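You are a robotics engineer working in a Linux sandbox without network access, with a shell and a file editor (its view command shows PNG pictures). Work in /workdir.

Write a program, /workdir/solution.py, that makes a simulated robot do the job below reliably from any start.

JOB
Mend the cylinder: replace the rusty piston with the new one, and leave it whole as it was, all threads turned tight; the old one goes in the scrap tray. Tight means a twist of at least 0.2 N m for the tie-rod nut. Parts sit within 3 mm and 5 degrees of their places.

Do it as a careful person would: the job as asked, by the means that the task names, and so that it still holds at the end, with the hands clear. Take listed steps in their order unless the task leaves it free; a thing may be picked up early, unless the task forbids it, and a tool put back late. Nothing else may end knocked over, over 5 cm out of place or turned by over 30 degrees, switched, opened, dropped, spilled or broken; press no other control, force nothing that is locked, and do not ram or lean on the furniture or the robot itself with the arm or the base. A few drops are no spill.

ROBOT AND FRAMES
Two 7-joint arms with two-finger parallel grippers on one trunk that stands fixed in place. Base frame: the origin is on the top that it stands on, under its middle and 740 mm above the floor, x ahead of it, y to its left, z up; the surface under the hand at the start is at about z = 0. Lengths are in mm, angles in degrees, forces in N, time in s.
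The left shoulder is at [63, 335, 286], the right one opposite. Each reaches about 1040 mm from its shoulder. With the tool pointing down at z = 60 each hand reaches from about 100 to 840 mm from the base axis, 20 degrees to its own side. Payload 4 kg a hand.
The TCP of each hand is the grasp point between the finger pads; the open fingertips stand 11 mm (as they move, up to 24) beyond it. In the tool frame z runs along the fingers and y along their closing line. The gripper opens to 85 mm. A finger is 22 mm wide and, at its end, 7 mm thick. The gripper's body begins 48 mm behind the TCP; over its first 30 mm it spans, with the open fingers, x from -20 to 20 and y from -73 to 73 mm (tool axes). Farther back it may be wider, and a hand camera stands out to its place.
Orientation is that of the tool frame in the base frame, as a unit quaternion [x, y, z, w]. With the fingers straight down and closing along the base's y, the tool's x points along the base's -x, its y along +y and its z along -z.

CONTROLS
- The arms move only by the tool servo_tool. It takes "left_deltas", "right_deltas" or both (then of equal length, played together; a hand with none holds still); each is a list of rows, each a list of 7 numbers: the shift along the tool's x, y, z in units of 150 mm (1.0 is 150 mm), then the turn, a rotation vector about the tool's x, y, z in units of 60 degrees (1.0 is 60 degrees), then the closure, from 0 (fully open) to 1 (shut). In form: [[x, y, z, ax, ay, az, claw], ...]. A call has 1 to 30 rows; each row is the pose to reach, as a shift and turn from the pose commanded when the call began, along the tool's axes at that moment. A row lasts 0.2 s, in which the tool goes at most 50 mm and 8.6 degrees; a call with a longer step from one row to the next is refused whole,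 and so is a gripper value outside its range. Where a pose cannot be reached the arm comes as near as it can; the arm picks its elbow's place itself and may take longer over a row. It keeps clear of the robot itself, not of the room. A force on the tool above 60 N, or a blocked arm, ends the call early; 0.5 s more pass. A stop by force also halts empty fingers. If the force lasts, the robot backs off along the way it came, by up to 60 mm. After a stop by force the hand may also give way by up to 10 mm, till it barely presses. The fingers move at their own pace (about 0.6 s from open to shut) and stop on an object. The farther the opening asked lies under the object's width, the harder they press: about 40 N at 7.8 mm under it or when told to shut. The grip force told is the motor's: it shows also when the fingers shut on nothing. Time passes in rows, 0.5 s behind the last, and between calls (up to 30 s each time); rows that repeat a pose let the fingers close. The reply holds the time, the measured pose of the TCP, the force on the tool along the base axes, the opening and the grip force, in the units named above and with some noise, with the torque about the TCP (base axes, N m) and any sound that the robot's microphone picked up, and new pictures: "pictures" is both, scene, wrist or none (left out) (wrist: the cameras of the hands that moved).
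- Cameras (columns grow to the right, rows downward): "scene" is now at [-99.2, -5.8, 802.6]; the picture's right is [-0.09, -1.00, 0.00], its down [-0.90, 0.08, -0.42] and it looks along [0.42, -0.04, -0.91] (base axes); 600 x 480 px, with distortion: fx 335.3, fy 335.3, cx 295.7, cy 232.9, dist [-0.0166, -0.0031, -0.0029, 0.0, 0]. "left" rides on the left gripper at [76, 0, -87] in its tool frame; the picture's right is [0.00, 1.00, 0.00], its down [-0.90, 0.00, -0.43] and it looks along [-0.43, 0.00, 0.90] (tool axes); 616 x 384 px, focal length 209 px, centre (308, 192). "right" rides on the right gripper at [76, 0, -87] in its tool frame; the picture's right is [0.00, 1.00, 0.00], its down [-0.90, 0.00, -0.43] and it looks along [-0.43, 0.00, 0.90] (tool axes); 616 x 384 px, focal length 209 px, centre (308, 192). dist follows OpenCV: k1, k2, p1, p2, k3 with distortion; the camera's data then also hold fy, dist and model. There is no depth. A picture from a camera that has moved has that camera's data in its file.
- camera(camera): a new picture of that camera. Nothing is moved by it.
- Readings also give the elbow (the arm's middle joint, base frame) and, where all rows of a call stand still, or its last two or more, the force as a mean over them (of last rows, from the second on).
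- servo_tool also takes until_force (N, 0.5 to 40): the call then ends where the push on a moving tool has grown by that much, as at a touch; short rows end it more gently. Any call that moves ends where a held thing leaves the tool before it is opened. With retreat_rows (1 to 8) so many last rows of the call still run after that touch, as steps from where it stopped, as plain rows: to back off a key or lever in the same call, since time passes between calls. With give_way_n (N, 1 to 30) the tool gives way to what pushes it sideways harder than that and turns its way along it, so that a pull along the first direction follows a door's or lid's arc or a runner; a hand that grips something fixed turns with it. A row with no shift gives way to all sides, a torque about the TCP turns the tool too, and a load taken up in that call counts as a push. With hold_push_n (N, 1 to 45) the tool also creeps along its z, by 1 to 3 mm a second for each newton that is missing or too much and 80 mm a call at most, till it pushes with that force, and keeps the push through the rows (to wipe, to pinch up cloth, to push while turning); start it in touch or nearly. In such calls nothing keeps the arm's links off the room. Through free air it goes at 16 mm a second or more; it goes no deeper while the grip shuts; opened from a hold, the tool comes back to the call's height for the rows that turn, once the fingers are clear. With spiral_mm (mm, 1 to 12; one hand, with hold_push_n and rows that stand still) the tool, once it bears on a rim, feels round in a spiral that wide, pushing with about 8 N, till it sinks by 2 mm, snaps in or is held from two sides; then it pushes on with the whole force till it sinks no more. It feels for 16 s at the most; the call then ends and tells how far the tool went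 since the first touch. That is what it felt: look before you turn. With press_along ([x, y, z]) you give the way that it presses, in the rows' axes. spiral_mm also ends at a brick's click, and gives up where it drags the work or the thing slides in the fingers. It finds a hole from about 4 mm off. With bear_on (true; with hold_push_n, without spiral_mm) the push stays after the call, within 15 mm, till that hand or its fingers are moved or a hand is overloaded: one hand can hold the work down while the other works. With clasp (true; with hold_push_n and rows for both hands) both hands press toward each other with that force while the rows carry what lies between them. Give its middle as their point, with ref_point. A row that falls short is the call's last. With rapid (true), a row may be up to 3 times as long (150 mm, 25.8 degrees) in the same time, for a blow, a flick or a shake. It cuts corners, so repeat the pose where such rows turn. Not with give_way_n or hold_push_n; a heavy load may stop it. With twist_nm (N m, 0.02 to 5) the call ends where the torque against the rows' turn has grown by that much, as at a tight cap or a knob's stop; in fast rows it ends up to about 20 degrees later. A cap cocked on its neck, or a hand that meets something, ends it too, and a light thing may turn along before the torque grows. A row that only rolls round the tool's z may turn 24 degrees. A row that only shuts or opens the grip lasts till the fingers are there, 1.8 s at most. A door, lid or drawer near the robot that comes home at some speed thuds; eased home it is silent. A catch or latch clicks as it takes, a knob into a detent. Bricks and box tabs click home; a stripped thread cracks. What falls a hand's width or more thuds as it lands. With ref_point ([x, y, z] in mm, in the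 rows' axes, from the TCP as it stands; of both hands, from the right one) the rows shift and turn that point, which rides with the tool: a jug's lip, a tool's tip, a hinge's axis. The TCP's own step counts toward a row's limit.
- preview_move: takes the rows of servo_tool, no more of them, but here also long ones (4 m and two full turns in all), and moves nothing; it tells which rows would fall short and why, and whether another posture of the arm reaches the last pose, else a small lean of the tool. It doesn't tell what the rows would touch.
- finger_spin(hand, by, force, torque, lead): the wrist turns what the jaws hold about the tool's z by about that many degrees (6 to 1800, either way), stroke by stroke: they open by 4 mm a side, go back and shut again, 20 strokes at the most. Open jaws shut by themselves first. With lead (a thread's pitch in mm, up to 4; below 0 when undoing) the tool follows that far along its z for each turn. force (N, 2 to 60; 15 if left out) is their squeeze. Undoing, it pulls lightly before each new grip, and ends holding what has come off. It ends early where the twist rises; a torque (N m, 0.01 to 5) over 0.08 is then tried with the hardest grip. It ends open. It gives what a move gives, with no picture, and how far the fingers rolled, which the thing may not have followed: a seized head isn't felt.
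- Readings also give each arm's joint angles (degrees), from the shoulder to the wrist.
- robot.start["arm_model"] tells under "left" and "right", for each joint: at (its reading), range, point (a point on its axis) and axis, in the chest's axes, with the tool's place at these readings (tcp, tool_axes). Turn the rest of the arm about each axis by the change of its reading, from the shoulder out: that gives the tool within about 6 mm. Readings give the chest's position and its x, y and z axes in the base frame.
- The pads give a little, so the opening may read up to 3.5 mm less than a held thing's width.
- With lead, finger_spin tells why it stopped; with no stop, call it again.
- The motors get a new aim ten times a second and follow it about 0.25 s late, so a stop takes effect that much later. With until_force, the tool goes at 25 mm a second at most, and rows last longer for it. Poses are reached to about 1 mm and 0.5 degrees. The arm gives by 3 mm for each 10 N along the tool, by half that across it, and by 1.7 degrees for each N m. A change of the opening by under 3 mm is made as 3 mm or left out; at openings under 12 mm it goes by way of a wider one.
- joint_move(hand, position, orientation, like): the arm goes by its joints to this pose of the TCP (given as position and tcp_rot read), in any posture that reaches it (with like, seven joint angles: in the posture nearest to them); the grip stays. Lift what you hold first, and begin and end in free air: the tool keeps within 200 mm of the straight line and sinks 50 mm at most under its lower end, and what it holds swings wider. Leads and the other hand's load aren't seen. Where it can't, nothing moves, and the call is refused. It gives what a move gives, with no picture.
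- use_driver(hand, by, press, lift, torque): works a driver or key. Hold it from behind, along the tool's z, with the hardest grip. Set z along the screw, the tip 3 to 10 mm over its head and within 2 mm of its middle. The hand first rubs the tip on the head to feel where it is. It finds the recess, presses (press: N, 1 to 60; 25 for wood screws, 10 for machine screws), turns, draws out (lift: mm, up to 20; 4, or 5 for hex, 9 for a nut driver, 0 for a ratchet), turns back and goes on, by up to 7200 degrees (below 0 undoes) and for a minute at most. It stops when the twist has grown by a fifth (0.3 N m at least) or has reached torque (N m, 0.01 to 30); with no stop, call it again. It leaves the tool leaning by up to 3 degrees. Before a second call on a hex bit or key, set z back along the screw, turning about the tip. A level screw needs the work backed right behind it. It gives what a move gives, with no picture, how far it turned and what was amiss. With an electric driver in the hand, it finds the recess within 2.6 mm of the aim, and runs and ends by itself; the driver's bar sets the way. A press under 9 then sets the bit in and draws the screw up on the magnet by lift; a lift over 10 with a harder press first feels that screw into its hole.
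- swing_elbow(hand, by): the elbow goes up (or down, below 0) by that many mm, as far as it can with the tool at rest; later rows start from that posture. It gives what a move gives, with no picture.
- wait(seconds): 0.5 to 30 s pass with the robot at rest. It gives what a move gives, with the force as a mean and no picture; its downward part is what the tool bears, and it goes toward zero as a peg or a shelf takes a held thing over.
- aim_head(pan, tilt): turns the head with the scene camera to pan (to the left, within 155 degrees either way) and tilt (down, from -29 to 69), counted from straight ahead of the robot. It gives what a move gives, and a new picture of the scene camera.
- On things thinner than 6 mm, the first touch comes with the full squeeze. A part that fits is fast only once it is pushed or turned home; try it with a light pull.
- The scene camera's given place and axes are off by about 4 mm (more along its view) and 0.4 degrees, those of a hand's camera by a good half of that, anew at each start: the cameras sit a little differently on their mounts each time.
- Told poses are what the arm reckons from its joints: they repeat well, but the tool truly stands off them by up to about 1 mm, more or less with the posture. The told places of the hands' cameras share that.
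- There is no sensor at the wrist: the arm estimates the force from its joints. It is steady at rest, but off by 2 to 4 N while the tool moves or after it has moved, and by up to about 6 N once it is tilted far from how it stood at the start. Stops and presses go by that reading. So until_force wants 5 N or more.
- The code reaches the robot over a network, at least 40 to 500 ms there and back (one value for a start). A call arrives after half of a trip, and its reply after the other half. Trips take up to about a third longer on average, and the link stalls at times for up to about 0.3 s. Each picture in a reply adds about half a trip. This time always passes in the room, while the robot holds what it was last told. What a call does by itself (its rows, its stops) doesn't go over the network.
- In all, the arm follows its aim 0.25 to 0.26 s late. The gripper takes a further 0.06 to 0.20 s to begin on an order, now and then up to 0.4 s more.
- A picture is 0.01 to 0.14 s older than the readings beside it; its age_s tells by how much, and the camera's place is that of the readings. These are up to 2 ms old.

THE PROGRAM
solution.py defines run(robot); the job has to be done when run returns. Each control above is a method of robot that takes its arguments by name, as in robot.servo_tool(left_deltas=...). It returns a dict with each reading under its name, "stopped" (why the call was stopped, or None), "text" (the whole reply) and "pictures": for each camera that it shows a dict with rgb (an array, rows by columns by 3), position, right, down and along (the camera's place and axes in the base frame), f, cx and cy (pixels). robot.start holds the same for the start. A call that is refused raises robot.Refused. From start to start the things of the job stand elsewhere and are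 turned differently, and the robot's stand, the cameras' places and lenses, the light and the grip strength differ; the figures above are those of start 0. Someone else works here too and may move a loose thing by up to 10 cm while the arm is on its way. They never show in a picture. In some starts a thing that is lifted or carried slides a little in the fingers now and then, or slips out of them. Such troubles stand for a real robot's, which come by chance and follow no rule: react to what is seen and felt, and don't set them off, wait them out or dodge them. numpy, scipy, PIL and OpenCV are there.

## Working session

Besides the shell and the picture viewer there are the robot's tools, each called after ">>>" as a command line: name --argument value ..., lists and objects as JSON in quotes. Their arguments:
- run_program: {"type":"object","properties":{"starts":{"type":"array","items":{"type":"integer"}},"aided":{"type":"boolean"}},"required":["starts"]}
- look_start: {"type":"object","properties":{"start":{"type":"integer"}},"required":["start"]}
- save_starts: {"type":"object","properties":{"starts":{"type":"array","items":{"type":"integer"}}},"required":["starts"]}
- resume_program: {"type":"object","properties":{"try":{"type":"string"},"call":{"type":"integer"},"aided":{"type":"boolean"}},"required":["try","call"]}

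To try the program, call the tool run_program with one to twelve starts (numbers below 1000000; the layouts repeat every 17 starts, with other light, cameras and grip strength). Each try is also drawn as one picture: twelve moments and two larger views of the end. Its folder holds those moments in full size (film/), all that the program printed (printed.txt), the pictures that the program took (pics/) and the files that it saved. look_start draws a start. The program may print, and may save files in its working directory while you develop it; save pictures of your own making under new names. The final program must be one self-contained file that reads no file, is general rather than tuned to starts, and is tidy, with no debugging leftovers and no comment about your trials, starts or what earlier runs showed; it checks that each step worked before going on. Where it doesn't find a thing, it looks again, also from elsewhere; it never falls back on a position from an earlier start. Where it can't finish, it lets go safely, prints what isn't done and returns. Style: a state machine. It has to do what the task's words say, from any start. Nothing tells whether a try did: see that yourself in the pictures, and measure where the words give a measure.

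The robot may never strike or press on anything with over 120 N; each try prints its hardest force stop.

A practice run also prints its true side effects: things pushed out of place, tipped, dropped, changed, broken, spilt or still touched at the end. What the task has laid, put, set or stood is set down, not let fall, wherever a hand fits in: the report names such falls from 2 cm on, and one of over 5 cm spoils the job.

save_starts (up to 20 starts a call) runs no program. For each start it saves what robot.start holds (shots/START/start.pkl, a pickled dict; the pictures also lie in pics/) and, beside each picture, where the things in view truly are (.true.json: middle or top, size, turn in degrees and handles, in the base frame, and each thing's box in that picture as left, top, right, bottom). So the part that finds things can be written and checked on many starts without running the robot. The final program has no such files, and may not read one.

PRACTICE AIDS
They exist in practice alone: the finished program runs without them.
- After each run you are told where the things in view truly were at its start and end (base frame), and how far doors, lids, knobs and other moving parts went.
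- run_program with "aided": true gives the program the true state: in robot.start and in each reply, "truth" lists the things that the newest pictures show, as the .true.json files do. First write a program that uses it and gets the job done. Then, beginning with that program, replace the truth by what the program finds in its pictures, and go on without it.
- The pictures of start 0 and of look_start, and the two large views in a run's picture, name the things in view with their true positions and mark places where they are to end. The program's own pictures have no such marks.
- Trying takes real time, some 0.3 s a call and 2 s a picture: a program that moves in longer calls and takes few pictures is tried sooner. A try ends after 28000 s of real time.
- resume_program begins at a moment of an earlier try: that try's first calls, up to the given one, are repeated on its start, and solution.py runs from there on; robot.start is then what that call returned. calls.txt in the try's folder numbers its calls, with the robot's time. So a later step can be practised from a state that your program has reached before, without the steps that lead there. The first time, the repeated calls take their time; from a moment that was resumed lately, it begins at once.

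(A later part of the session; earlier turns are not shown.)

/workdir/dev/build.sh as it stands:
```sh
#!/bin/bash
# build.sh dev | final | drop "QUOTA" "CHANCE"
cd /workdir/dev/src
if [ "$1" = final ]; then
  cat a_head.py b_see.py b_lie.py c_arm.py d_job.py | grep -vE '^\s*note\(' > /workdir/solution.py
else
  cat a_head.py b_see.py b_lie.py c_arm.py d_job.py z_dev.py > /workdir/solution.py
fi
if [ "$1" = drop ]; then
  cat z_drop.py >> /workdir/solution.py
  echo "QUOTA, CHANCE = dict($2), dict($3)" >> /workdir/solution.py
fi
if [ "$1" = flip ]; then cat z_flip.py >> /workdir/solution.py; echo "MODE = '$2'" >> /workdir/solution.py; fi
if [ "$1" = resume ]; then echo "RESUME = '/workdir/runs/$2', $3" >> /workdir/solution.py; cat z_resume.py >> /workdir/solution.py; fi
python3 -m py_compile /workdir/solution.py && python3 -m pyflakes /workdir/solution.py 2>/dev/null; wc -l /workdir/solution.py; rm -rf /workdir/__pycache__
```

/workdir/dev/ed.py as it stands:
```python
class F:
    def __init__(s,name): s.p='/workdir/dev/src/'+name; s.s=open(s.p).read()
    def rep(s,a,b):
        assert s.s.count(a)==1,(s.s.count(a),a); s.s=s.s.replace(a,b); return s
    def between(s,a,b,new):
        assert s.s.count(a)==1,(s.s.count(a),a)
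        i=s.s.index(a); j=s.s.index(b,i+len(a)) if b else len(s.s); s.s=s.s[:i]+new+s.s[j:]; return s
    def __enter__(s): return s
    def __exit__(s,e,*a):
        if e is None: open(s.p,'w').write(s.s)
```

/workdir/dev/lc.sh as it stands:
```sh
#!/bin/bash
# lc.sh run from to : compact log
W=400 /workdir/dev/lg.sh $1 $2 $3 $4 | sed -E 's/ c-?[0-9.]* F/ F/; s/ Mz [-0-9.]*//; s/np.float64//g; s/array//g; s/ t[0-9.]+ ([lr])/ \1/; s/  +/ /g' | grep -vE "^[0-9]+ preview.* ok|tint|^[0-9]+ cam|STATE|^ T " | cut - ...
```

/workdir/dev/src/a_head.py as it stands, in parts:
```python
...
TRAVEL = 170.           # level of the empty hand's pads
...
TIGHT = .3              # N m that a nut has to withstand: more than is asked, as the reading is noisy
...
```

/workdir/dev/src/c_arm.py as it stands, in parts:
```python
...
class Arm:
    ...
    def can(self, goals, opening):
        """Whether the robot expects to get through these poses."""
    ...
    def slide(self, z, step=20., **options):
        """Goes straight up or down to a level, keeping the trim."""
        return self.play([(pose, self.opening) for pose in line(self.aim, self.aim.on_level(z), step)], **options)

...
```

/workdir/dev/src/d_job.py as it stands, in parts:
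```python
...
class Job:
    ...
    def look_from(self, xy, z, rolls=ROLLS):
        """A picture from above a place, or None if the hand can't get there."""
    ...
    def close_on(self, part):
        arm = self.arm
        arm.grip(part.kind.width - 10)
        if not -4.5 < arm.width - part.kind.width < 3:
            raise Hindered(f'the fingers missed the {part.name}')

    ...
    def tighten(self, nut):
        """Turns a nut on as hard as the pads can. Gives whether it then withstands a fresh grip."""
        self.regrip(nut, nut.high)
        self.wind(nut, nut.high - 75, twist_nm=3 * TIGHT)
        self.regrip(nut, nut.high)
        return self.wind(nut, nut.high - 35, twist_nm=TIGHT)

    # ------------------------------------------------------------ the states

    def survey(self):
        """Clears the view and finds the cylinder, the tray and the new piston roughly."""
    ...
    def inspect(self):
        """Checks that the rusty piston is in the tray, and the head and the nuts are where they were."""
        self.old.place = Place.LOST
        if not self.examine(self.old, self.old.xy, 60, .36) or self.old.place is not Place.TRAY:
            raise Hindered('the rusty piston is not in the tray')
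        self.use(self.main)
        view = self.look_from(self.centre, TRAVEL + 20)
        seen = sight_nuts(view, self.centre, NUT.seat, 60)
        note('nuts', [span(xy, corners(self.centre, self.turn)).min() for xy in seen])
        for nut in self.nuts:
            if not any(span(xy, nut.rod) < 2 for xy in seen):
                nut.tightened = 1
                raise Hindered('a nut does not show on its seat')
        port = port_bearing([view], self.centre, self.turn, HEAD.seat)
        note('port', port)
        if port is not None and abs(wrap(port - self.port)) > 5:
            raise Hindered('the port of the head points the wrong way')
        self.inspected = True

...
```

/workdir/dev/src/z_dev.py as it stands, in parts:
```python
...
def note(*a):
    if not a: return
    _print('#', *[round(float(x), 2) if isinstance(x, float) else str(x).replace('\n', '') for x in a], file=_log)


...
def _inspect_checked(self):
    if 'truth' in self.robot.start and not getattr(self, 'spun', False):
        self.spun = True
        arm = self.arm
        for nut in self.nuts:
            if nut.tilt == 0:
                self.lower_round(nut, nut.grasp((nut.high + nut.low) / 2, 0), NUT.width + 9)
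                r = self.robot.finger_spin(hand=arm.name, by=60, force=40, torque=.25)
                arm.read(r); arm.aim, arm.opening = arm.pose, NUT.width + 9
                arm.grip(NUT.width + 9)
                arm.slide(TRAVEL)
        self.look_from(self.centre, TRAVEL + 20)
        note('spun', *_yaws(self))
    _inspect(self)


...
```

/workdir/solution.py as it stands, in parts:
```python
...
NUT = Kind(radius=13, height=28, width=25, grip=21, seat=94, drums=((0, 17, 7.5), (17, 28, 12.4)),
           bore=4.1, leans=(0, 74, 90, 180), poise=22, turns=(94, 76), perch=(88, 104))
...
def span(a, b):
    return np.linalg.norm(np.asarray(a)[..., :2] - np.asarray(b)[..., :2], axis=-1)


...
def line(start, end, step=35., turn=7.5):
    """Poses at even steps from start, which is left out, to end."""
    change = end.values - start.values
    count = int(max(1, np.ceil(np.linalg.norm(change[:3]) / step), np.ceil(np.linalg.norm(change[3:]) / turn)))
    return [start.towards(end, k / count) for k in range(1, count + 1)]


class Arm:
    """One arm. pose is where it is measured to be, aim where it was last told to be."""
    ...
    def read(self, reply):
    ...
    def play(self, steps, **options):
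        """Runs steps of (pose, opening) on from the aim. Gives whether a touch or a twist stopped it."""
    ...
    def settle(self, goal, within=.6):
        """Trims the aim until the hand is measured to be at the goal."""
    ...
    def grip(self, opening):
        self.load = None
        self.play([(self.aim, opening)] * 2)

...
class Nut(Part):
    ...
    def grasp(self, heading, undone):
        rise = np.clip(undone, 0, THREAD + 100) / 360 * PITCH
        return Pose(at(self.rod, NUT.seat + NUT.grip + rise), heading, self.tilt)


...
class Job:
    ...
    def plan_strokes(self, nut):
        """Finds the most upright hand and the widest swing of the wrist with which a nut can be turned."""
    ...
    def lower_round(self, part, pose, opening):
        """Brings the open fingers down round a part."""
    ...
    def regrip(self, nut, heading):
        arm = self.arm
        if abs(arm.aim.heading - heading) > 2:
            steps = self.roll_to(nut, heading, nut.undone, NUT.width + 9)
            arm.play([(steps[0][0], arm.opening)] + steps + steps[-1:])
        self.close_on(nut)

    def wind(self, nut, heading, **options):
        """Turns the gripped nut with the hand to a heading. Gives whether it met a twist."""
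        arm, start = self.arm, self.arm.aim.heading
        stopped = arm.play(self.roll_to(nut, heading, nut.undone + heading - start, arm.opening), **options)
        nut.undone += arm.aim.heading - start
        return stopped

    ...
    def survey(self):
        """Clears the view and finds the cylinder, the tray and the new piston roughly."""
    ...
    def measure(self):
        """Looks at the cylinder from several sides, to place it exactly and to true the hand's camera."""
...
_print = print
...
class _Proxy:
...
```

```bash
cd /workdir; cat runs/037_start0/torque.txt
```

```text
open h -71.4 aim -71.0 Mz 0.28 w 34.5 yaw -90.0
shut h -71.4 aim -71.0 Mz 0.19 w 24.8 yaw -90.0
undo h -68.5 aim -68.0 Mz 0.15 w 24.8 yaw -87.0
undo h -65.5 aim -65.0 Mz 0.16 w 24.8 yaw -84.0
undo h -62.3 aim -62.0 Mz 0.19 w 24.8 yaw -80.0
undo h -59.6 aim -59.0 Mz 0.16 w 24.8 yaw -77.0
undo h -56.6 aim -56.0 Mz 0.19 w 24.8 yaw -74.0
undo h -53.6 aim -53.0 Mz 0.02 w 24.8 yaw -71.0
undo h -50.4 aim -50.0 Mz 0.17 w 24.8 yaw -68.0
undo h -47.6 aim -47.0 Mz 0.08 w 24.8 yaw -65.0
undo h -44.5 aim -44.0 Mz 0.20 w 24.8 yaw -62.0
undo h -41.3 aim -41.0 Mz 0.19 w 24.8 yaw -59.0
undo h -38.4 aim -38.0 Mz 0.13 w 24.8 yaw -56.0
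undo h -35.3 aim -35.0 Mz 0.16 w 24.8 yaw -52.0
undo h -1.4 aim -1.0 Mz 0.14 w 24.8 yaw -19.0
on h -26.5 aim -26.0 Mz 0.14 w 24.4 yaw -44.0
on h -29.4 aim -29.0 Mz 0.12 w 24.4 yaw -46.0
on h -32.3 aim -32.0 Mz 0.19 w 24.4 yaw -49.0
on h -35.4 aim -35.0 Mz 0.21 w 24.4 yaw -52.0
on h -38.5 aim -38.0 Mz 0.08 w 24.4 yaw -55.0
on h -41.2 aim -41.0 Mz 0.16 w 24.4 yaw -58.0
on h -44.2 aim -44.0 Mz 0.02 w 24.4 yaw -61.0
on h -47.2 aim -47.0 Mz 0.09 w 24.4 yaw -64.0
on h -50.3 aim -50.0 Mz 0.22 w 24.4 yaw -67.0
on h -53.2 aim -53.0 Mz 0.27 w 24.4 yaw -70.0
on h -56.3 aim -56.0 Mz 0.14 w 24.4 yaw -73.0
on h -59.1 aim -59.0 Mz 0.23 w 24.4 yaw -76.0
on h -62.3 aim -62.0 Mz 0.26 w 24.4 yaw -79.0
on h -65.3 aim -65.0 Mz 0.16 w 24.4 yaw -82.0
on h -68.2 aim -68.0 Mz 0.10 w 24.4 yaw -85.0
on h -71.0 aim -71.0 Mz 0.21 w 24.4 yaw -88.0
on h -74.1 aim -74.0 Mz 0.16 w 24.4 yaw -91.0
on h -77.2 aim -77.0 Mz 0.27 w 24.4 yaw -94.0
on h -80.4 aim -80.0 Mz 0.13 w 24.4 yaw -96.0
on h -83.2 aim -83.0 Mz 0.33 w 24.4 yaw -99.0
on h -86.0 aim -86.0 Mz 0.13 w 24.4 yaw -101.0
on h -89.0 aim -89.0 Mz 0.23 w 24.4 yaw -102.0
on h -91.8 aim -92.0 Mz 0.35 w 24.8 yaw -105.0
on h -94.9 aim -95.0 Mz 0.41 w 24.8 yaw -106.0
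on h -97.9 aim -98.0 Mz 0.50 w 24.8 yaw -108.0
on h -100.9 aim -101.0 Mz 0.37 w 25.2 yaw -108.0
on h -103.8 aim -104.0 Mz 0.42 w 25.2 yaw -109.0
on h -107.0 aim -107.0 Mz 0.27 w 25.2 yaw -109.0
open h -107.6 aim -107.0 Mz 0.18 w 34.1 yaw -109.0
shut h -68.0 aim -68.0 Mz 0.20 w 24.8 yaw -109.0
open h -68.4 aim -68.0 Mz 0.13 w 33.5 yaw -109.0
shut h -65.1 aim -64.9 Mz 0.03 w 24.4 yaw -109.0
open h -65.1 aim -64.9 Mz 0.13 w 34.5 yaw -109.0
shut h -62.0 aim -61.8 Mz -0.09 w 24.4 yaw -109.0
open h -62.0 aim -61.8 Mz 0.16 w 34.5 yaw -109.0
shut h -59.3 aim -58.7 Mz 0.14 w 24.8 yaw -109.0
open h -58.9 aim -58.7 Mz 0.25 w 33.5 yaw -109.0
shut h -56.2 aim -55.6 Mz 0.24 w 25.2 yaw -109.0
open h -55.7 aim -55.6 Mz 0.08 w 33.5 yaw -108.0
shut h -52.7 aim -52.5 Mz 0.32 w 25.2 yaw -108.0
open h -52.7 aim -52.5 Mz 0.16 w 34.1 yaw -108.0
shut h -49.5 aim -49.4 Mz 0.34 w 25.2 yaw -108.0
open h -49.5 aim -49.4 Mz 0.14 w 34.1 yaw -108.0
shut h -46.7 aim -46.3 Mz -0.08 w 25.2 yaw -108.0
open h -46.7 aim -46.3 Mz 0.14 w 34.1 yaw -108.0
shut h -43.3 aim -43.2 Mz 0.38 w 25.2 yaw -108.0
open h -43.3 aim -43.2 Mz 0.13 w 34.1 yaw -108.0
shut h -40.1 aim -40.1 Mz 0.12 w 24.8 yaw -108.0
open h -40.6 aim -40.1 Mz 0.25 w 33.5 yaw -108.0
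```

```bash
cd /workdir; cat > dev/src/z_watch.py <<'E'


_out = open('watch.txt', 'w', buffering=1)
_play0, _fit0, _job = Arm.play, Job.fit_nut, {}


def _fit_watched(self):
    _job.update(job=self, nut=min(self.nuts, key=lambda nut: nut.tightened))
    _fit0(self)


def _play_watched(self, steps, **options):
    stopped = _play0(self, steps, **options)
    if _job and _job['nut'].undone < 260:
        job, n = _job['job'], self.robot.n
        T = self.robot.camera(camera='scene')['truth'] + self.robot.camera(camera=self.name)['truth']
        yaws = [next((t['yaw'] for t in T if 'nut' in t['name'] and span(t['centre'], nut.rod) < 5), None) for nut in job.nuts]
        _print(n, 'nut', job.nuts.index(_job['nut']), 'h %.1f z %.0f w %.1f' % (self.pose.heading, self.pose.z, self.width), options, int(stopped), *yaws, file=_out)
    return stopped


Job.fit_nut, Arm.play = _fit_watched, _play_watched
E
dev/build.sh dev; cat dev/src/z_watch.py >> solution.py
```

```text
1895 /workdir/solution.py
```

>>> run_program --starts '[253]' --aided true

```text
start 253: the program ran to its end; ended at 1528 s after 877 calls; force stops 0; side effects: none; picture: runs/038_start253/film.png
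truly, at the start (base frame, mm): new piston middle [71.0, -134.0, 50.0], turned 11.0 degrees; cylinder head middle [197.0, -11.0, 92.0], turned -90.0 degrees; tie-rod nut middle [173.0, 20.0, 108.0], turned -90.0 degrees; tie-rod nut middle [173.0, -42.0, 108.0], turned -90.0 degrees; tie-rod nut middle [235.0, 20.0, 108.0], turned -90.0 degrees; tie-rod nut middle [235.0, -42.0, 108.0], turned -90.0 degrees; rusty piston middle [204.0, -11.0, 80.0], turned -90.0 degrees; scrap tray top [239.0, 324.0, 4.0], turned -115.0 degrees; cylinder leaflet middle [517.0, -11.0, 133.0], turned -88.0 degrees; stock carton middle [549.0, 306.0, 45.0], turned -91.0 degrees; stock carton middle [549.0, 486.0, 60.0], turned -90.0 degrees; scrap tray middle [239.0, 324.0, 15.0], turned -115.0 degrees; stock carton middle [549.0, -328.0, 50.0], turned -90.0 degrees; black solenoid middle [319.0, -271.0, 16.0], turned -93.0 degrees
truly, at the end (base frame, mm): new piston middle [204.0, -11.0, 80.0], turned 32.0 degrees; cylinder head middle [197.0, -10.0, 92.0], turned -90.0 degrees; tie-rod nut middle [173.0, 20.0, 108.0], turned -75.0 degrees; tie-rod nut middle [173.0, -42.0, 108.0], turned -74.0 degrees; tie-rod nut middle [235.0, 20.0, 108.0], turned -95.0 degrees; tie-rod nut middle [235.0, -42.0, 108.0], turned -78.0 degrees; rusty piston middle [232.0, 319.0, 54.0], turned -26.0 degrees; scrap tray top [239.0, 324.0, 4.0], turned -115.0 degrees; green solenoid middle [339.0, -391.0, 16.0], turned -99.0 degrees; stock carton middle [549.0, -508.0, 65.0], turned -90.0 degrees; stock carton middle [549.0, 486.0, 60.0], turned -90.0 degrees
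The cylinder is mended.
```

```bash
cd /workdir; sed -E "s/\{'twist_nm': (0.[0-9])[0-9]*\}/T\1/; s/\{'until_force': [0-9.]*\}/U/; s/\{\}/-/; s/\.0\b//g; s/None/_/g" runs/038_start253/watch.txt | head -120
```

```text
328 nut 0 h 49.5 z 116 w 34.1 - 0 134 _ _ _
331 nut 0 h 49.4 z 116 w 25.2 - 0 134 _ _ _
334 nut 0 h -168.2 z 115 w 25.2 T0.3 1 -84 _ _ _
337 nut 0 h 49.7 z 116 w 34.1 - 0 -84 _ _ _
340 nut 0 h 49.5 z 116 w 24.4 - 0 -84 _ _ _
343 nut 0 h -25 z 115 w 24.7 T0.8 0 -94 _ _ _
346 nut 0 h 49.5 z 115 w 33.5 - 0 -95 _ _ _
349 nut 0 h 49.5 z 115 w 25.2 - 0 -95 _ _ _
352 nut 0 h 38 z 115 w 24.4 T0.3 1 -95 _ _ _
355 nut 0 h 38.5 z 115 w 34.3 - 0 -95 _ _ _
358 nut 0 h 38.4 z 170 w 34.3 - 0 -95 _ _ _
403 nut 1 h 37.2 z 115 w 34.3 - 0 -95 135 _ _
406 nut 1 h 37.1 z 115 w 24.7 - 0 -95 135 _ _
409 nut 1 h -165.8 z 115 w 24.4 T0.3 1 -95 -61 _ _
412 nut 1 h 37.1 z 115 w 34.3 - 0 -95 -61 _ _
415 nut 1 h 37.2 z 116 w 24.7 - 0 -95 -61 _ _
418 nut 1 h -37.6 z 114 w 25.2 T0.8 0 -95 -67 _ _
421 nut 1 h 37.1 z 115 w 34.1 - 0 -95 -67 _ _
424 nut 1 h 37.1 z 115 w 24.4 - 0 -95 -67 _ _
427 nut 1 h 31.4 z 115 w 24.7 T0.3 1 -95 -68 _ _
430 nut 1 h 31.5 z 115 w 33.5 - 0 -95 -68 _ _
433 nut 1 h 31.5 z 171 w 33.5 - 0 -95 -68 _ _
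481 nut 2 h 40 z 116 w 34.3 - 0 -95 -68 135 _
484 nut 2 h 39.9 z 116 w 25.2 - 0 -95 -68 135 _
487 nut 2 h -179 z 115 w 24.7 T0.3 1 -95 -68 -71 _
490 nut 2 h 40.2 z 115 w 34.3 - 0 -95 -68 -71 _
493 nut 2 h 40.1 z 115 w 24.7 - 0 -95 -68 -71 _
496 nut 2 h -34.1 z 114 w 24.7 T0.8 0 -95 -68 -75 _
499 nut 2 h 40.4 z 115 w 34.3 - 0 -95 -68 -75 _
502 nut 2 h 40.3 z 115 w 25.2 - 0 -95 -68 -75 _
505 nut 2 h 28.4 z 115 w 24.4 T0.3 1 -95 -68 -75 _
508 nut 2 h 28.7 z 115 w 34.3 - 0 -95 -68 -75 _
511 nut 2 h 28.6 z 170 w 34.3 - 0 -95 -68 -75 _
561 nut 3 h 45.4 z 116 w 33.5 - 0 -95 -68 -75 133
564 nut 3 h 45.3 z 116 w 25.2 - 0 -95 -68 -75 133
567 nut 3 h -154.6 z 115 w 25.2 T0.3 1 -95 -68 -75 -61
570 nut 3 h 45 z 115 w 34.1 - 0 -95 -68 -75 -61
573 nut 3 h 45 z 116 w 24.4 - 0 -95 -68 -75 -61
576 nut 3 h -29.7 z 115 w 24.4 T0.8 0 -95 -68 -75 -76
579 nut 3 h 45 z 115 w 34.3 - 0 -95 -68 -75 -76
582 nut 3 h 45 z 115 w 25.2 - 0 -95 -68 -75 -76
585 nut 3 h 28.8 z 115 w 24.4 T0.3 1 -95 -68 -75 -76
588 nut 3 h 29 z 115 w 34.3 - 0 -95 -68 -75 -76
591 nut 3 h 29 z 171 w 34.3 - 0 -95 -68 -75 -76
595 nut 3 h -66.9 z 190 w 66.3 - 0 -95 -68 -75 -76
600 nut 0 h 49.3 z 146 w 34.3 - 0 -95 -68 -75 -76
603 nut 0 h 49.3 z 147 w 34.3 - 0 -95 -68 -75 -76
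606 nut 0 h 49.3 z 115 w 34.3 U 0 -95 -68 -75 -76
609 nut 0 h 49.2 z 115 w 25.2 - 0 -95 -68 -75 -76
612 nut 0 h 49.1 z 115 w 25.2 - 0 -95 -68 -75 -76
615 nut 0 h 37 z 115 w 24.7 T0.3 1 -95 -68 -75 -76
618 nut 0 h 49.2 z 115 w 34.3 - 0 -95 -68 -75 -76
621 nut 0 h 49.1 z 115 w 25.2 - 0 -95 -68 -75 -76
624 nut 0 h -25.1 z 115 w 24.7 T0.8 0 -95 -68 -75 -76
627 nut 0 h 49.4 z 115 w 33.5 - 0 -95 -68 -75 -76
630 nut 0 h 49.2 z 115 w 25.2 - 0 -95 -68 -75 -76
633 nut 0 h 37 z 115 w 24.7 T0.3 1 -95 -67 -75 -76
636 nut 0 h 37.4 z 115 w 34.3 - 0 -95 -67 -75 -76
639 nut 0 h 37.4 z 170 w 34.3 - 0 -95 -67 -75 -76
642 nut 1 h 36.8 z 147 w 34.3 - 0 -95 -67 -75 -76
645 nut 1 h 36.8 z 147 w 34.3 - 0 -95 -67 -75 -76
648 nut 1 h 36.8 z 115 w 34.3 U 0 -95 -67 -75 -76
651 nut 1 h 37 z 115 w 24.4 - 0 -95 -68 -75 -76
654 nut 1 h 37 z 115 w 24.4 - 0 -95 -67 -75 -76
657 nut 1 h 34.1 z 115 w 24.4 T0.3 1 -95 -72 -75 -76
660 nut 1 h 37.4 z 115 w 34.3 - 0 -95 -72 -75 -76
663 nut 1 h 37.4 z 115 w 24.7 - 0 -95 -72 -75 -76
666 nut 1 h -37 z 115 w 25.2 T0.8 0 -95 -73 -75 -76
669 nut 1 h 37.7 z 115 w 34.1 - 0 -95 -73 -75 -76
672 nut 1 h 37.6 z 115 w 24.7 - 0 -95 -73 -75 -76
675 nut 1 h 31.2 z 115 w 24.4 T0.3 1 -95 -73 -75 -76
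678 nut 1 h 32 z 115 w 34.3 - 0 -95 -72 -75 -76
681 nut 1 h 32 z 171 w 34.3 - 0 -95 -72 -75 -76
684 nut 2 h 39.6 z 147 w 34.3 - 0 -95 -72 -75 -76
687 nut 2 h 40 z 147 w 34.3 - 0 -95 -72 -75 -76
690 nut 2 h 40.1 z 114 w 34.3 U 0 -95 -72 -75 -76
693 nut 2 h 40 z 115 w 25.2 - 0 -95 -72 -75 -76
696 nut 2 h 39.9 z 115 w 25.2 - 0 -95 -72 -75 -76
699 nut 2 h 27.9 z 115 w 24.4 T0.3 1 -95 -72 -75 -76
702 nut 2 h 40 z 115 w 34.3 - 0 -95 -72 -75 -76
705 nut 2 h 39.9 z 115 w 25.2 - 0 -95 -72 -75 -76
708 nut 2 h -34.1 z 115 w 24.7 T0.8 0 -95 -72 -75 -76
711 nut 2 h 40.1 z 115 w 34.3 - 0 -95 -72 -75 -76
714 nut 2 h 40 z 115 w 25.2 - 0 -95 -72 -75 -76
717 nut 2 h 29.5 z 115 w 24.4 T0.3 1 -95 -72 -75 -76
720 nut 2 h 30.1 z 115 w 34.3 - 0 -95 -72 -75 -76
723 nut 2 h 30.1 z 171 w 34.3 - 0 -95 -72 -75 -76
726 nut 3 h 45.3 z 146 w 34.3 - 0 -95 -72 -75 -76
729 nut 3 h 45.3 z 114 w 34.3 U 0 -95 -72 -75 -76
732 nut 3 h 45.3 z 114 w 25.2 - 0 -95 -72 -75 -76
735 nut 3 h 45.3 z 114 w 25.2 - 0 -95 -72 -75 -76
738 nut 3 h 24.7 z 114 w 24.7 T0.3 1 -95 -72 -75 -76
741 nut 3 h 45.3 z 116 w 34.3 - 0 -95 -72 -75 -76
744 nut 3 h 45.2 z 116 w 25.2 - 0 -95 -72 -75 -76
747 nut 3 h -29.5 z 114 w 24.7 T0.8 0 -95 -72 -75 -77
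750 nut 3 h 45.6 z 116 w 34.3 - 0 -95 -72 -75 -77
753 nut 3 h 45.5 z 116 w 25.2 - 0 -95 -72 -75 -77
756 nut 3 h 22.4 z 115 w 24.7 T0.3 1 -95 -72 -75 -77
759 nut 3 h 22.5 z 115 w 33.5 - 0 -95 -72 -75 -77
762 nut 3 h 22.5 z 170 w 33.5 - 0 -95 -72 -75 -77
766 nut 3 h -66.9 z 190 w 66.3 - 0 -95 -72 -75 -77
771 nut 3 h -60.7 z 147 w 33.5 - 0 -95 -72 -75 -77
774 nut 3 h -60.7 z 147 w 33.5 - 0 -95 -72 -75 -77
777 nut 3 h -60.7 z 147 w 33.5 - 0 -95 -72 -75 -77
780 nut 3 h -60.8 z 114 w 33.5 U 0 -95 -72 -75 -77
784 nut 3 h -61.5 z 115 w 34.1 - 0 -95 -72 -75 -77
787 nut 3 h -61.5 z 171 w 34.1 - 0 -95 -72 -75 -77
790 nut 3 h -73.2 z 146 w 34.1 - 0 -95 -72 -75 -77
793 nut 3 h -73.2 z 147 w 34.1 - 0 -95 -72 -75 -77
796 nut 3 h -73.2 z 146 w 34.1 - 0 -95 -72 -75 -77
799 nut 3 h -73.2 z 148 w 34.1 - 0 -95 -72 -75 -77
802 nut 3 h -73.2 z 147 w 34.1 - 0 -95 -72 -75 -77
805 nut 3 h -73.1 z 147 w 34.1 - 0 -95 -72 -75 -77
808 nut 3 h -73.2 z 115 w 34.1 U 0 -95 -72 -75 -77
812 nut 3 h -91.5 z 115 w 34.3 - 0 -95 -74 -75 -77
815 nut 3 h -91.5 z 170 w 34.3 - 0 -95 -74 -75 -77
818 nut 3 h -69.9 z 147 w 34.3 - 0 -95 -74 -75 -77
821 nut 3 h -69.9 z 114 w 34.3 U 0 -95 -74 -75 -77
825 nut 3 h -92.4 z 115 w 34.3 - 0 -95 -74 -75 -77
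828 nut 3 h -92.4 z 170 w 34.3 - 0 -95 -74 -75 -77
```

```bash
cd /workdir; cat > dev/src/z_torque.py <<'E'


def _experiment(self):
    arm, nut = self.arm, self.nuts[1]
    self.plan_strokes(nut)
    rng = np.random.default_rng(1)
    out = open('torque.txt', 'w', buffering=1)

    def yaw():
        c = self.robot.camera(camera=arm.name)
        return next((int(t['yaw']) for t in c['truth'] if 'nut' in t['name'] and span(t['centre'], nut.rod) < 5), None)

    def spin(torque, force=60):
        r = self.robot.finger_spin(hand=arm.name, by=90, force=force, torque=torque)
        arm.read(r); arm.aim, arm.opening = arm.pose, NUT.width + 9
        arm.grip(NUT.width + 9)
        arm.settle(nut.grasp(arm.pose.heading, 0))
        return '%s(%s)' % (yaw(), (r['stopped'] or '')[:22].replace('the twist at the wrist', 'T'))

    def slip(by, turn, **options):
        start = nut.grasp(arm.aim.heading, 0)
        return arm.play([(p, arm.opening) for p in [start] + line(start, nut.grasp(arm.aim.heading - by, 0), turn=turn)], **options)

    mid = (nut.high + nut.low) / 2
    self.lower_round(nut, nut.grasp(mid, 0), NUT.width + 9)
    for method in ['A', 'slow', 'mid', 's.1', 's.2', 's.3', 's.6', 's2']:
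        res = []
        for k in range(5 if method[0] == 's' and method != 'slow' else 7):
            nut.undone = 0
            self.regrip(nut, mid)
            self.wind(nut, mid + (-70 - yaw()))
            nut.undone = 0
            self.regrip(nut, mid + 40 + 30 * rng.random())
            h = arm.aim.heading
            if method == 'A':
                slip(90, 13, twist_nm=.3); a = yaw(); nut.undone = 0
                self.regrip(nut, h); slip(75, 13); b = yaw()
                self.regrip(nut, h); c = yaw(); s = slip(35, 13, twist_nm=.3); d = yaw()
                arm.grip(34)
                res.append(f'{a},{b},{c},{d}{"" if s else "!"},{yaw()}')
            elif method in ('slow', 'mid'):
                slip(100, 3.5 if method == 'slow' else 7); a = yaw(); arm.grip(34)
                res.append(f'{a},{yaw()}')
            else:
                res.append(spin(float(method[1:])))
        _print(method, *res, file=out)
    raise KeyboardInterrupt


def run(robot):
    job = Job(_Proxy(robot))
    job.survey(); job.measure()
    try:
        _experiment(job)
    except KeyboardInterrupt:
        pass
E
dev/build.sh dev; cat dev/src/z_torque.py >> solution.py; for r in runs/035* runs/036*; do echo -n "${r: -3}:$(grep -E 'o=15 ' $r/log.txt | sed -E 's/.* w [0-9.]+ ([0-9.]+) .*/\1/' | sort -n | awk '{a[NR]=$1} END{print a[int(NR/2)]}') "; done
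```

```text
1895 /workdir/solution.py
240:39.0 241:37.7 242:45.3 243:36.7 244:38.9 245:34.2 246:39.9 247:36.0 248:36.5 249:37.9 250:39.9 251:42.6 252:41.8 253:39.1 254:35.6 255:39.4 256:39.6 257:43.6 258:39.3 259:38.0 260:37.1 264:43.8 268:37.0 274:42.6 
```

>>> run_program --starts '[0,244]' --aided true

```text
start 0: the program ran to its end; ended at 1085 s after 544 calls; force stops 0; side effects: none; picture: runs/039_start0/film.png
truly, at the start (base frame, mm): new piston middle [184.0, -280.0, 50.0], turned 142.0 degrees; cylinder head middle [247.0, -111.0, 92.0], turned -90.0 degrees; tie-rod nut middle [223.0, -80.0, 108.0], turned -90.0 degrees; tie-rod nut middle [223.0, -142.0, 108.0], turned -90.0 degrees; tie-rod nut middle [285.0, -80.0, 108.0], turned -90.0 degrees; tie-rod nut middle [285.0, -142.0, 108.0], turned -90.0 degrees; rusty piston middle [254.0, -111.0, 80.0], turned -90.0 degrees; scrap tray top [224.0, 152.0, 4.0], turned -62.0 degrees; cylinder leaflet middle [582.0, -111.0, 133.0], turned -93.0 degrees; black solenoid middle [369.0, -371.0, 16.0], turned -93.0 degrees; stock carton middle [599.0, 206.0, 45.0], turned -91.0 degrees; green solenoid middle [389.0, -491.0, 16.0], turned -99.0 degrees; stock carton middle [599.0, -428.0, 50.0], turned -89.0 degrees; stock carton middle [599.0, -608.0, 65.0], turned -90.0 degrees
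truly, at the end (base frame, mm): new piston middle [184.0, -280.0, 50.0], turned 142.0 degrees; cylinder head middle [247.0, -111.0, 92.0], turned -90.0 degrees; tie-rod nut middle [223.0, -80.0, 108.0], turned -90.0 degrees; tie-rod nut middle [223.0, -142.0, 108.0], turned -110.0 degrees; tie-rod nut middle [285.0, -80.0, 108.0], turned -90.0 degrees; tie-rod nut middle [285.0, -142.0, 108.0], turned -90.0 degrees; rusty piston middle [254.0, -111.0, 80.0], turned -90.0 degrees; scrap tray top [224.0, 152.0, 4.0], turned -62.0 degrees; black solenoid middle [369.0, -371.0, 16.0], turned -93.0 degrees; scrap tray middle [224.0, 152.0, 15.0], turned -62.0 degrees; cylinder leaflet middle [582.0, -111.0, 133.0], turned -93.0 degrees; green solenoid middle [389.0, -491.0, 16.0], turned -99.0 degrees

start 244: the program ran to its end; ended at 931 s after 546 calls; force stops 0; side effects: none; picture: runs/039_start244/film.png
truly, at the start (base frame, mm): new piston middle [108.0, -124.0, 50.0], turned 68.0 degrees; cylinder head middle [197.0, 39.0, 92.0], turned -90.0 degrees; tie-rod nut middle [173.0, 70.0, 108.0], turned -90.0 degrees; tie-rod nut middle [173.0, 8.0, 108.0], turned -90.0 degrees; tie-rod nut middle [235.0, 70.0, 108.0], turned -90.0 degrees; tie-rod nut middle [235.0, 8.0, 108.0], turned -90.0 degrees; rusty piston middle [204.0, 39.0, 80.0], turned -90.0 degrees; scrap tray top [220.0, 299.0, 4.0], turned -96.0 degrees; stock carton middle [549.0, 536.0, 60.0], turned -90.0 degrees; stock carton middle [549.0, 356.0, 45.0], turned -91.0 degrees; cylinder leaflet middle [511.0, 39.0, 133.0], turned -92.0 degrees; scrap tray middle [220.0, 299.0, 15.0], turned -96.0 degrees; black solenoid middle [319.0, -221.0, 16.0], turned -93.0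 degrees
truly, at the end (base frame, mm): new piston middle [108.0, -124.0, 50.0], turned 68.0 degrees; cylinder head middle [197.0, 39.0, 92.0], turned -90.0 degrees; tie-rod nut middle [173.0, 70.0, 108.0], turned -90.0 degrees; tie-rod nut middle [173.0, 8.0, 108.0], turned -110.0 degrees; tie-rod nut middle [235.0, 70.0, 108.0], turned -90.0 degrees; tie-rod nut middle [235.0, 8.0, 108.0], turned -90.0 degrees; rusty piston middle [204.0, 39.0, 80.0], turned -90.0 degrees; scrap tray top [220.0, 299.0, 4.0], turned -96.0 degrees; black solenoid middle [319.0, -221.0, 16.0], turned -93.0 degrees; scrap tray middle [220.0, 299.0, 15.0], turned -96.0 degrees; cylinder leaflet middle [511.0, 39.0, 133.0], turned -92.0 degrees; green solenoid middle [339.0, -341.0, 16.0], turned -99.0 degrees; stock carton middle [549.0, 536.0, 60.0], turned -90.0 degrees
```

```bash
cd /workdir; for r in runs/039*; do echo $r; cat $r/torque.txt; grep -m3 finge $r/log.txt | cut -c1-330; done
```

```text
runs/039_start0
A -98,-111,-110,-111,-111 -105,-111,-111,-111,-111 -93,-110,-111,-111,-111 -110,-111,-111,-111,-111 -103,-111,-111,-111,-111 -105,-110,-110,-110,-110 -110,-111,-111,-111,-111
slow -110,-110 -110,-110 -110,-110 -110,-110 -110,-110 -110,-110 -110,-110
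mid -110,-110 -110,-110 -110,-110 -110,-110 -110,-110 -110,-110 -110,-110
s.1 -90(T) -90(T) -95(T) -90(T) -90(T)
s.2 -95(T) -96(T) -98(T) -103(T) -106(T)
s.3 -110(T) -106(T) -110(T) -106(T) -107(T)
s.6 -110() -110() -110() -110() -110()
s2 -110() -110() -110() -110() -110()
310 t526.0 finge l by=90 force=60 torque=0.1 p 223.4 -142.1 115.0 h-34.1 t0.1 c-0.1 F -1.2 -0.1 0.5 Mz 0.17 w 38.0 0.1 q 70 36 0 90 0 53 -36 the twist at the wrist rose to the torqu fingers rolled: 12.0 | strokes: 2
319 t550.1 finge l by=90 force=60 torque=0.1 p 223.1 -142.0 114.8 h-35.6 t0.1 c-0.2 F -1.1 0.4 -0.5 Mz 0.05 w 38.0 0.0 q 70 36 -1 91 0 52 -35 the twist at the wrist rose to the torqu fingers rolled: 11.0 | strokes: 2
328 t575.2 finge l by=90 force=60 torque=0.1 p 223.3 -141.8 114.4 h-21.8 t0.2 c-0.2 F -1.6 1.2 0.0 Mz 0.22 w 37.6 0.1 q 71 36 1 91 -1 52 -47 the twist at the wrist rose to the torqu fingers rolled: 11.0 | strokes: 2
runs/039_start244
A -110,-110,-110,-110,-110 -110,-110,-110,-110,-110 -94,-109,-109,-109,-109 -108,-111,-111,-111,-111 -97,-109,-109,-110,-110 -105,-109,-109,-110,-110 -107,-111,-111,-111,-111
slow -110,-110 -110,-110 -110,-110 -110,-110 -110,-110 -109,-109 -109,-109
mid -109,-109 -108,-108 -109,-109 -109,-109 -109,-109 -109,-109 -108,-108
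s.1 -91(T) -91(T) -90(T) -92(T) -90(T)
s.2 -97(T) -108(T) -96(T) -99(T) -96(T)
s.3 -110(T) -107(T) -109(T) -106(T) -105(T)
s.6 -110() -110() -110() -109() -109()
s2 -109() -109() -110() -110() -110()
309 t434.7 finge r by=90 force=60 torque=0.1 p 172.8 8.4 115.3 h117.1 t-0.1 c0.1 F 0.6 0.9 -1.2 Mz -0.06 w 38.0 0.1 q 48 24 -30 117 18 42 26 the twist at the wrist rose to the torqu fingers rolled: 2.0 | strokes: 2
318 t456.6 finge r by=90 force=60 torque=0.1 p 172.6 8.5 115.2 h105.3 t-0.0 c-0.2 F 0.3 0.8 -1.8 Mz 0.0 w 37.3 0.1 q 50 24 -27 117 16 41 16 the twist at the wrist rose to the torqu fingers rolled: 12.0 | strokes: 2
330 t481.2 finge r by=90 force=60 torque=0.1 p 173.0 7.5 115.1 h121.8 t0.0 c0.2 F 0.5 1.4 -1.5 Mz -0.05 w 38.0 0.0 q 46 25 -32 117 19 42 30 the twist at the wrist rose to the torqu fingers rolled: 11.0 | strokes: 2
```

```bash
cd /workdir; python3 - <<'E'
exec(open('/workdir/dev/ed.py').read())
with F('d_job.py') as f:
    f.rep('''        """Turns a nut on as hard as the pads can. Gives whether it then withstands a fresh grip."""
        self.regrip(nut, nut.high)
        self.wind(nut, nut.high - 75, twist_nm=3 * TIGHT)
        self.regrip(nut, nut.high)
        return self.wind(nut, nut.high - 35, twist_nm=TIGHT)
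''', '''        """Turns a nut on as hard as the pads can. Gives whether it then withstands a fresh grip.
        A stop rocks the hand back and may ease the nut, so the last stroke runs on until the pads slide."""
        self.regrip(nut, nut.high)
        self.wind(nut, nut.high - 80, twist_nm=3 * TIGHT)
        self.regrip(nut, nut.high)
        withstood = self.wind(nut, nut.high - 35, twist_nm=TIGHT)
        self.wind(nut, nut.high - 80)
        return withstood
''')
with F('z_dev.py') as f:
    f.between("            if nut.tilt == 0:\n", "        self.look_from(self.centre, TRAVEL + 20)\n        note('spun'", """            self.lower_round(nut, nut.grasp(nut.high, 0), NUT.width + 9)
            self.close_on(nut)
            self.wind(nut, nut.high - 80)
            nut.undone = 0
            arm.grip(NUT.width + 9)
            arm.slide(TRAVEL)
""")
E
sed -n '/^def _inspect_checked/,/^Job.inspect/p' dev/src/z_dev.py; dev/build.sh dev; W=170 dev/lc.sh runs/036_start257 432 441 q; W=170 dev/lc.sh runs/036_start257 496 503 q
```

```text
def _inspect_checked(self):
    if 'truth' in self.robot.start and not getattr(self, 'spun', False):
        self.spun = True
        arm = self.arm
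        for nut in self.nuts:
            self.lower_round(nut, nut.grasp(nut.high, 0), NUT.width + 9)
            self.close_on(nut)
            self.wind(nut, nut.high - 80)
            nut.undone = 0
            arm.grip(NUT.width + 9)
            arm.slide(TRAVEL)
        self.look_from(self.centre, TRAVEL + 20)
        note('spun', *_yaws(self))
    _inspect(self)


Job.inspect, Job.fit_nut = _inspect_checked, _fit_nut_logged
1898 /workdir/solution.py
432 preview l n=23 o=52 SHORT left hand would fall short: row 11 (row 11: the arm would meet the robot's body; short by 5 mm and 7 degrees; another posture of the arm rea
436 l n=19 o=52 p 326.9 164.1 169.4 h-71.8 t-22.1 F -0.7 0.9 -0.7 w 52 0.1 q 175 -45 105 107 42 88 -14 
438 l n=2 o=52 p 326.1 163.6 110.8 h-69.8 t-22.1 F -1.8 -1.6 -2.6 w 52 0 q 175 -60 98 110 53 91 -28 
440 l n=2 o=52 p 329 163.7 73.5 h-69.8 t-21.4 F -2 0.1 -2.9 w 52 0.1 q 175 -74 90 112 63 100 -37 left hand out of reach, approached as far as the arm can: row 2 (row 2: j
# PRINT fit_head: the arm falls short
441 l n=2 o=61 p 329 163.8 73.5 h-69.8 t-21.4 F -1.8 0.1 -2.6 w 61.2 0.1 q 175 -74 90 112 63 100 -37 
496 l n=2 o=15 p 177.3 241.5 129.2 h22.8 t-21.8 F -0.8 -1.3 -2 w 24.8 40.6 q 126 -40 89 141 26 53 -82 
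497 l n=1 o=15 p 178 242.1 130.5 h23.3 t-22.2 F -0.6 -0.8 -1.9 w 24.8 40.8 q 126 -41 89 141 26 54 -82 
498 l n=1 o=15 p 178.1 242.2 129.7 h23.3 t-22.3 F -0.3 -0.9 -1.4 w 24.8 40.6 q 126 -41 89 141 26 54 -82 
499 l n=1 o=15 p 176.7 242.4 129.4 h23 t-21.9 F 0.7 -0.4 -3.1 w 24.8 41.1 q 126 -41 88 141 27 54 -83 
500 l n=1 o=15 p 176.9 242.3 129.4 h23.1 t-21.9 F 0.7 -0.4 -3.2 w 24.8 41 q 126 -41 88 141 27 54 -83 
501 luf=7 n=7 o=15 p 177.1 242.1 125 h23.1 t-21.9 F -2.3 -1.3 -4.2 w 24.4 40.9 q 127 -41 90 141 27 53 -84 STOP5 force
502 l n=17 o=15 p 177.3 241.3 122.8 h-81.4 t-21.7 F -6.3 -2.8 1.1 w 24.4 40.7 q 175 -45 90 139 41 73 -37 left hand out of reach, approached as far as the arm can: row 16 
# PRINT _fit_nut_logged: the arm falls short
503 luf=20 n=6 o=15 p 177.3 241.3 123.1 h-81.3 t-21.2 F -2.2 -2.8 -2.3 w 24.4 40.6 q 174 -44 89 139 41 73 -36 STOP3 force
```

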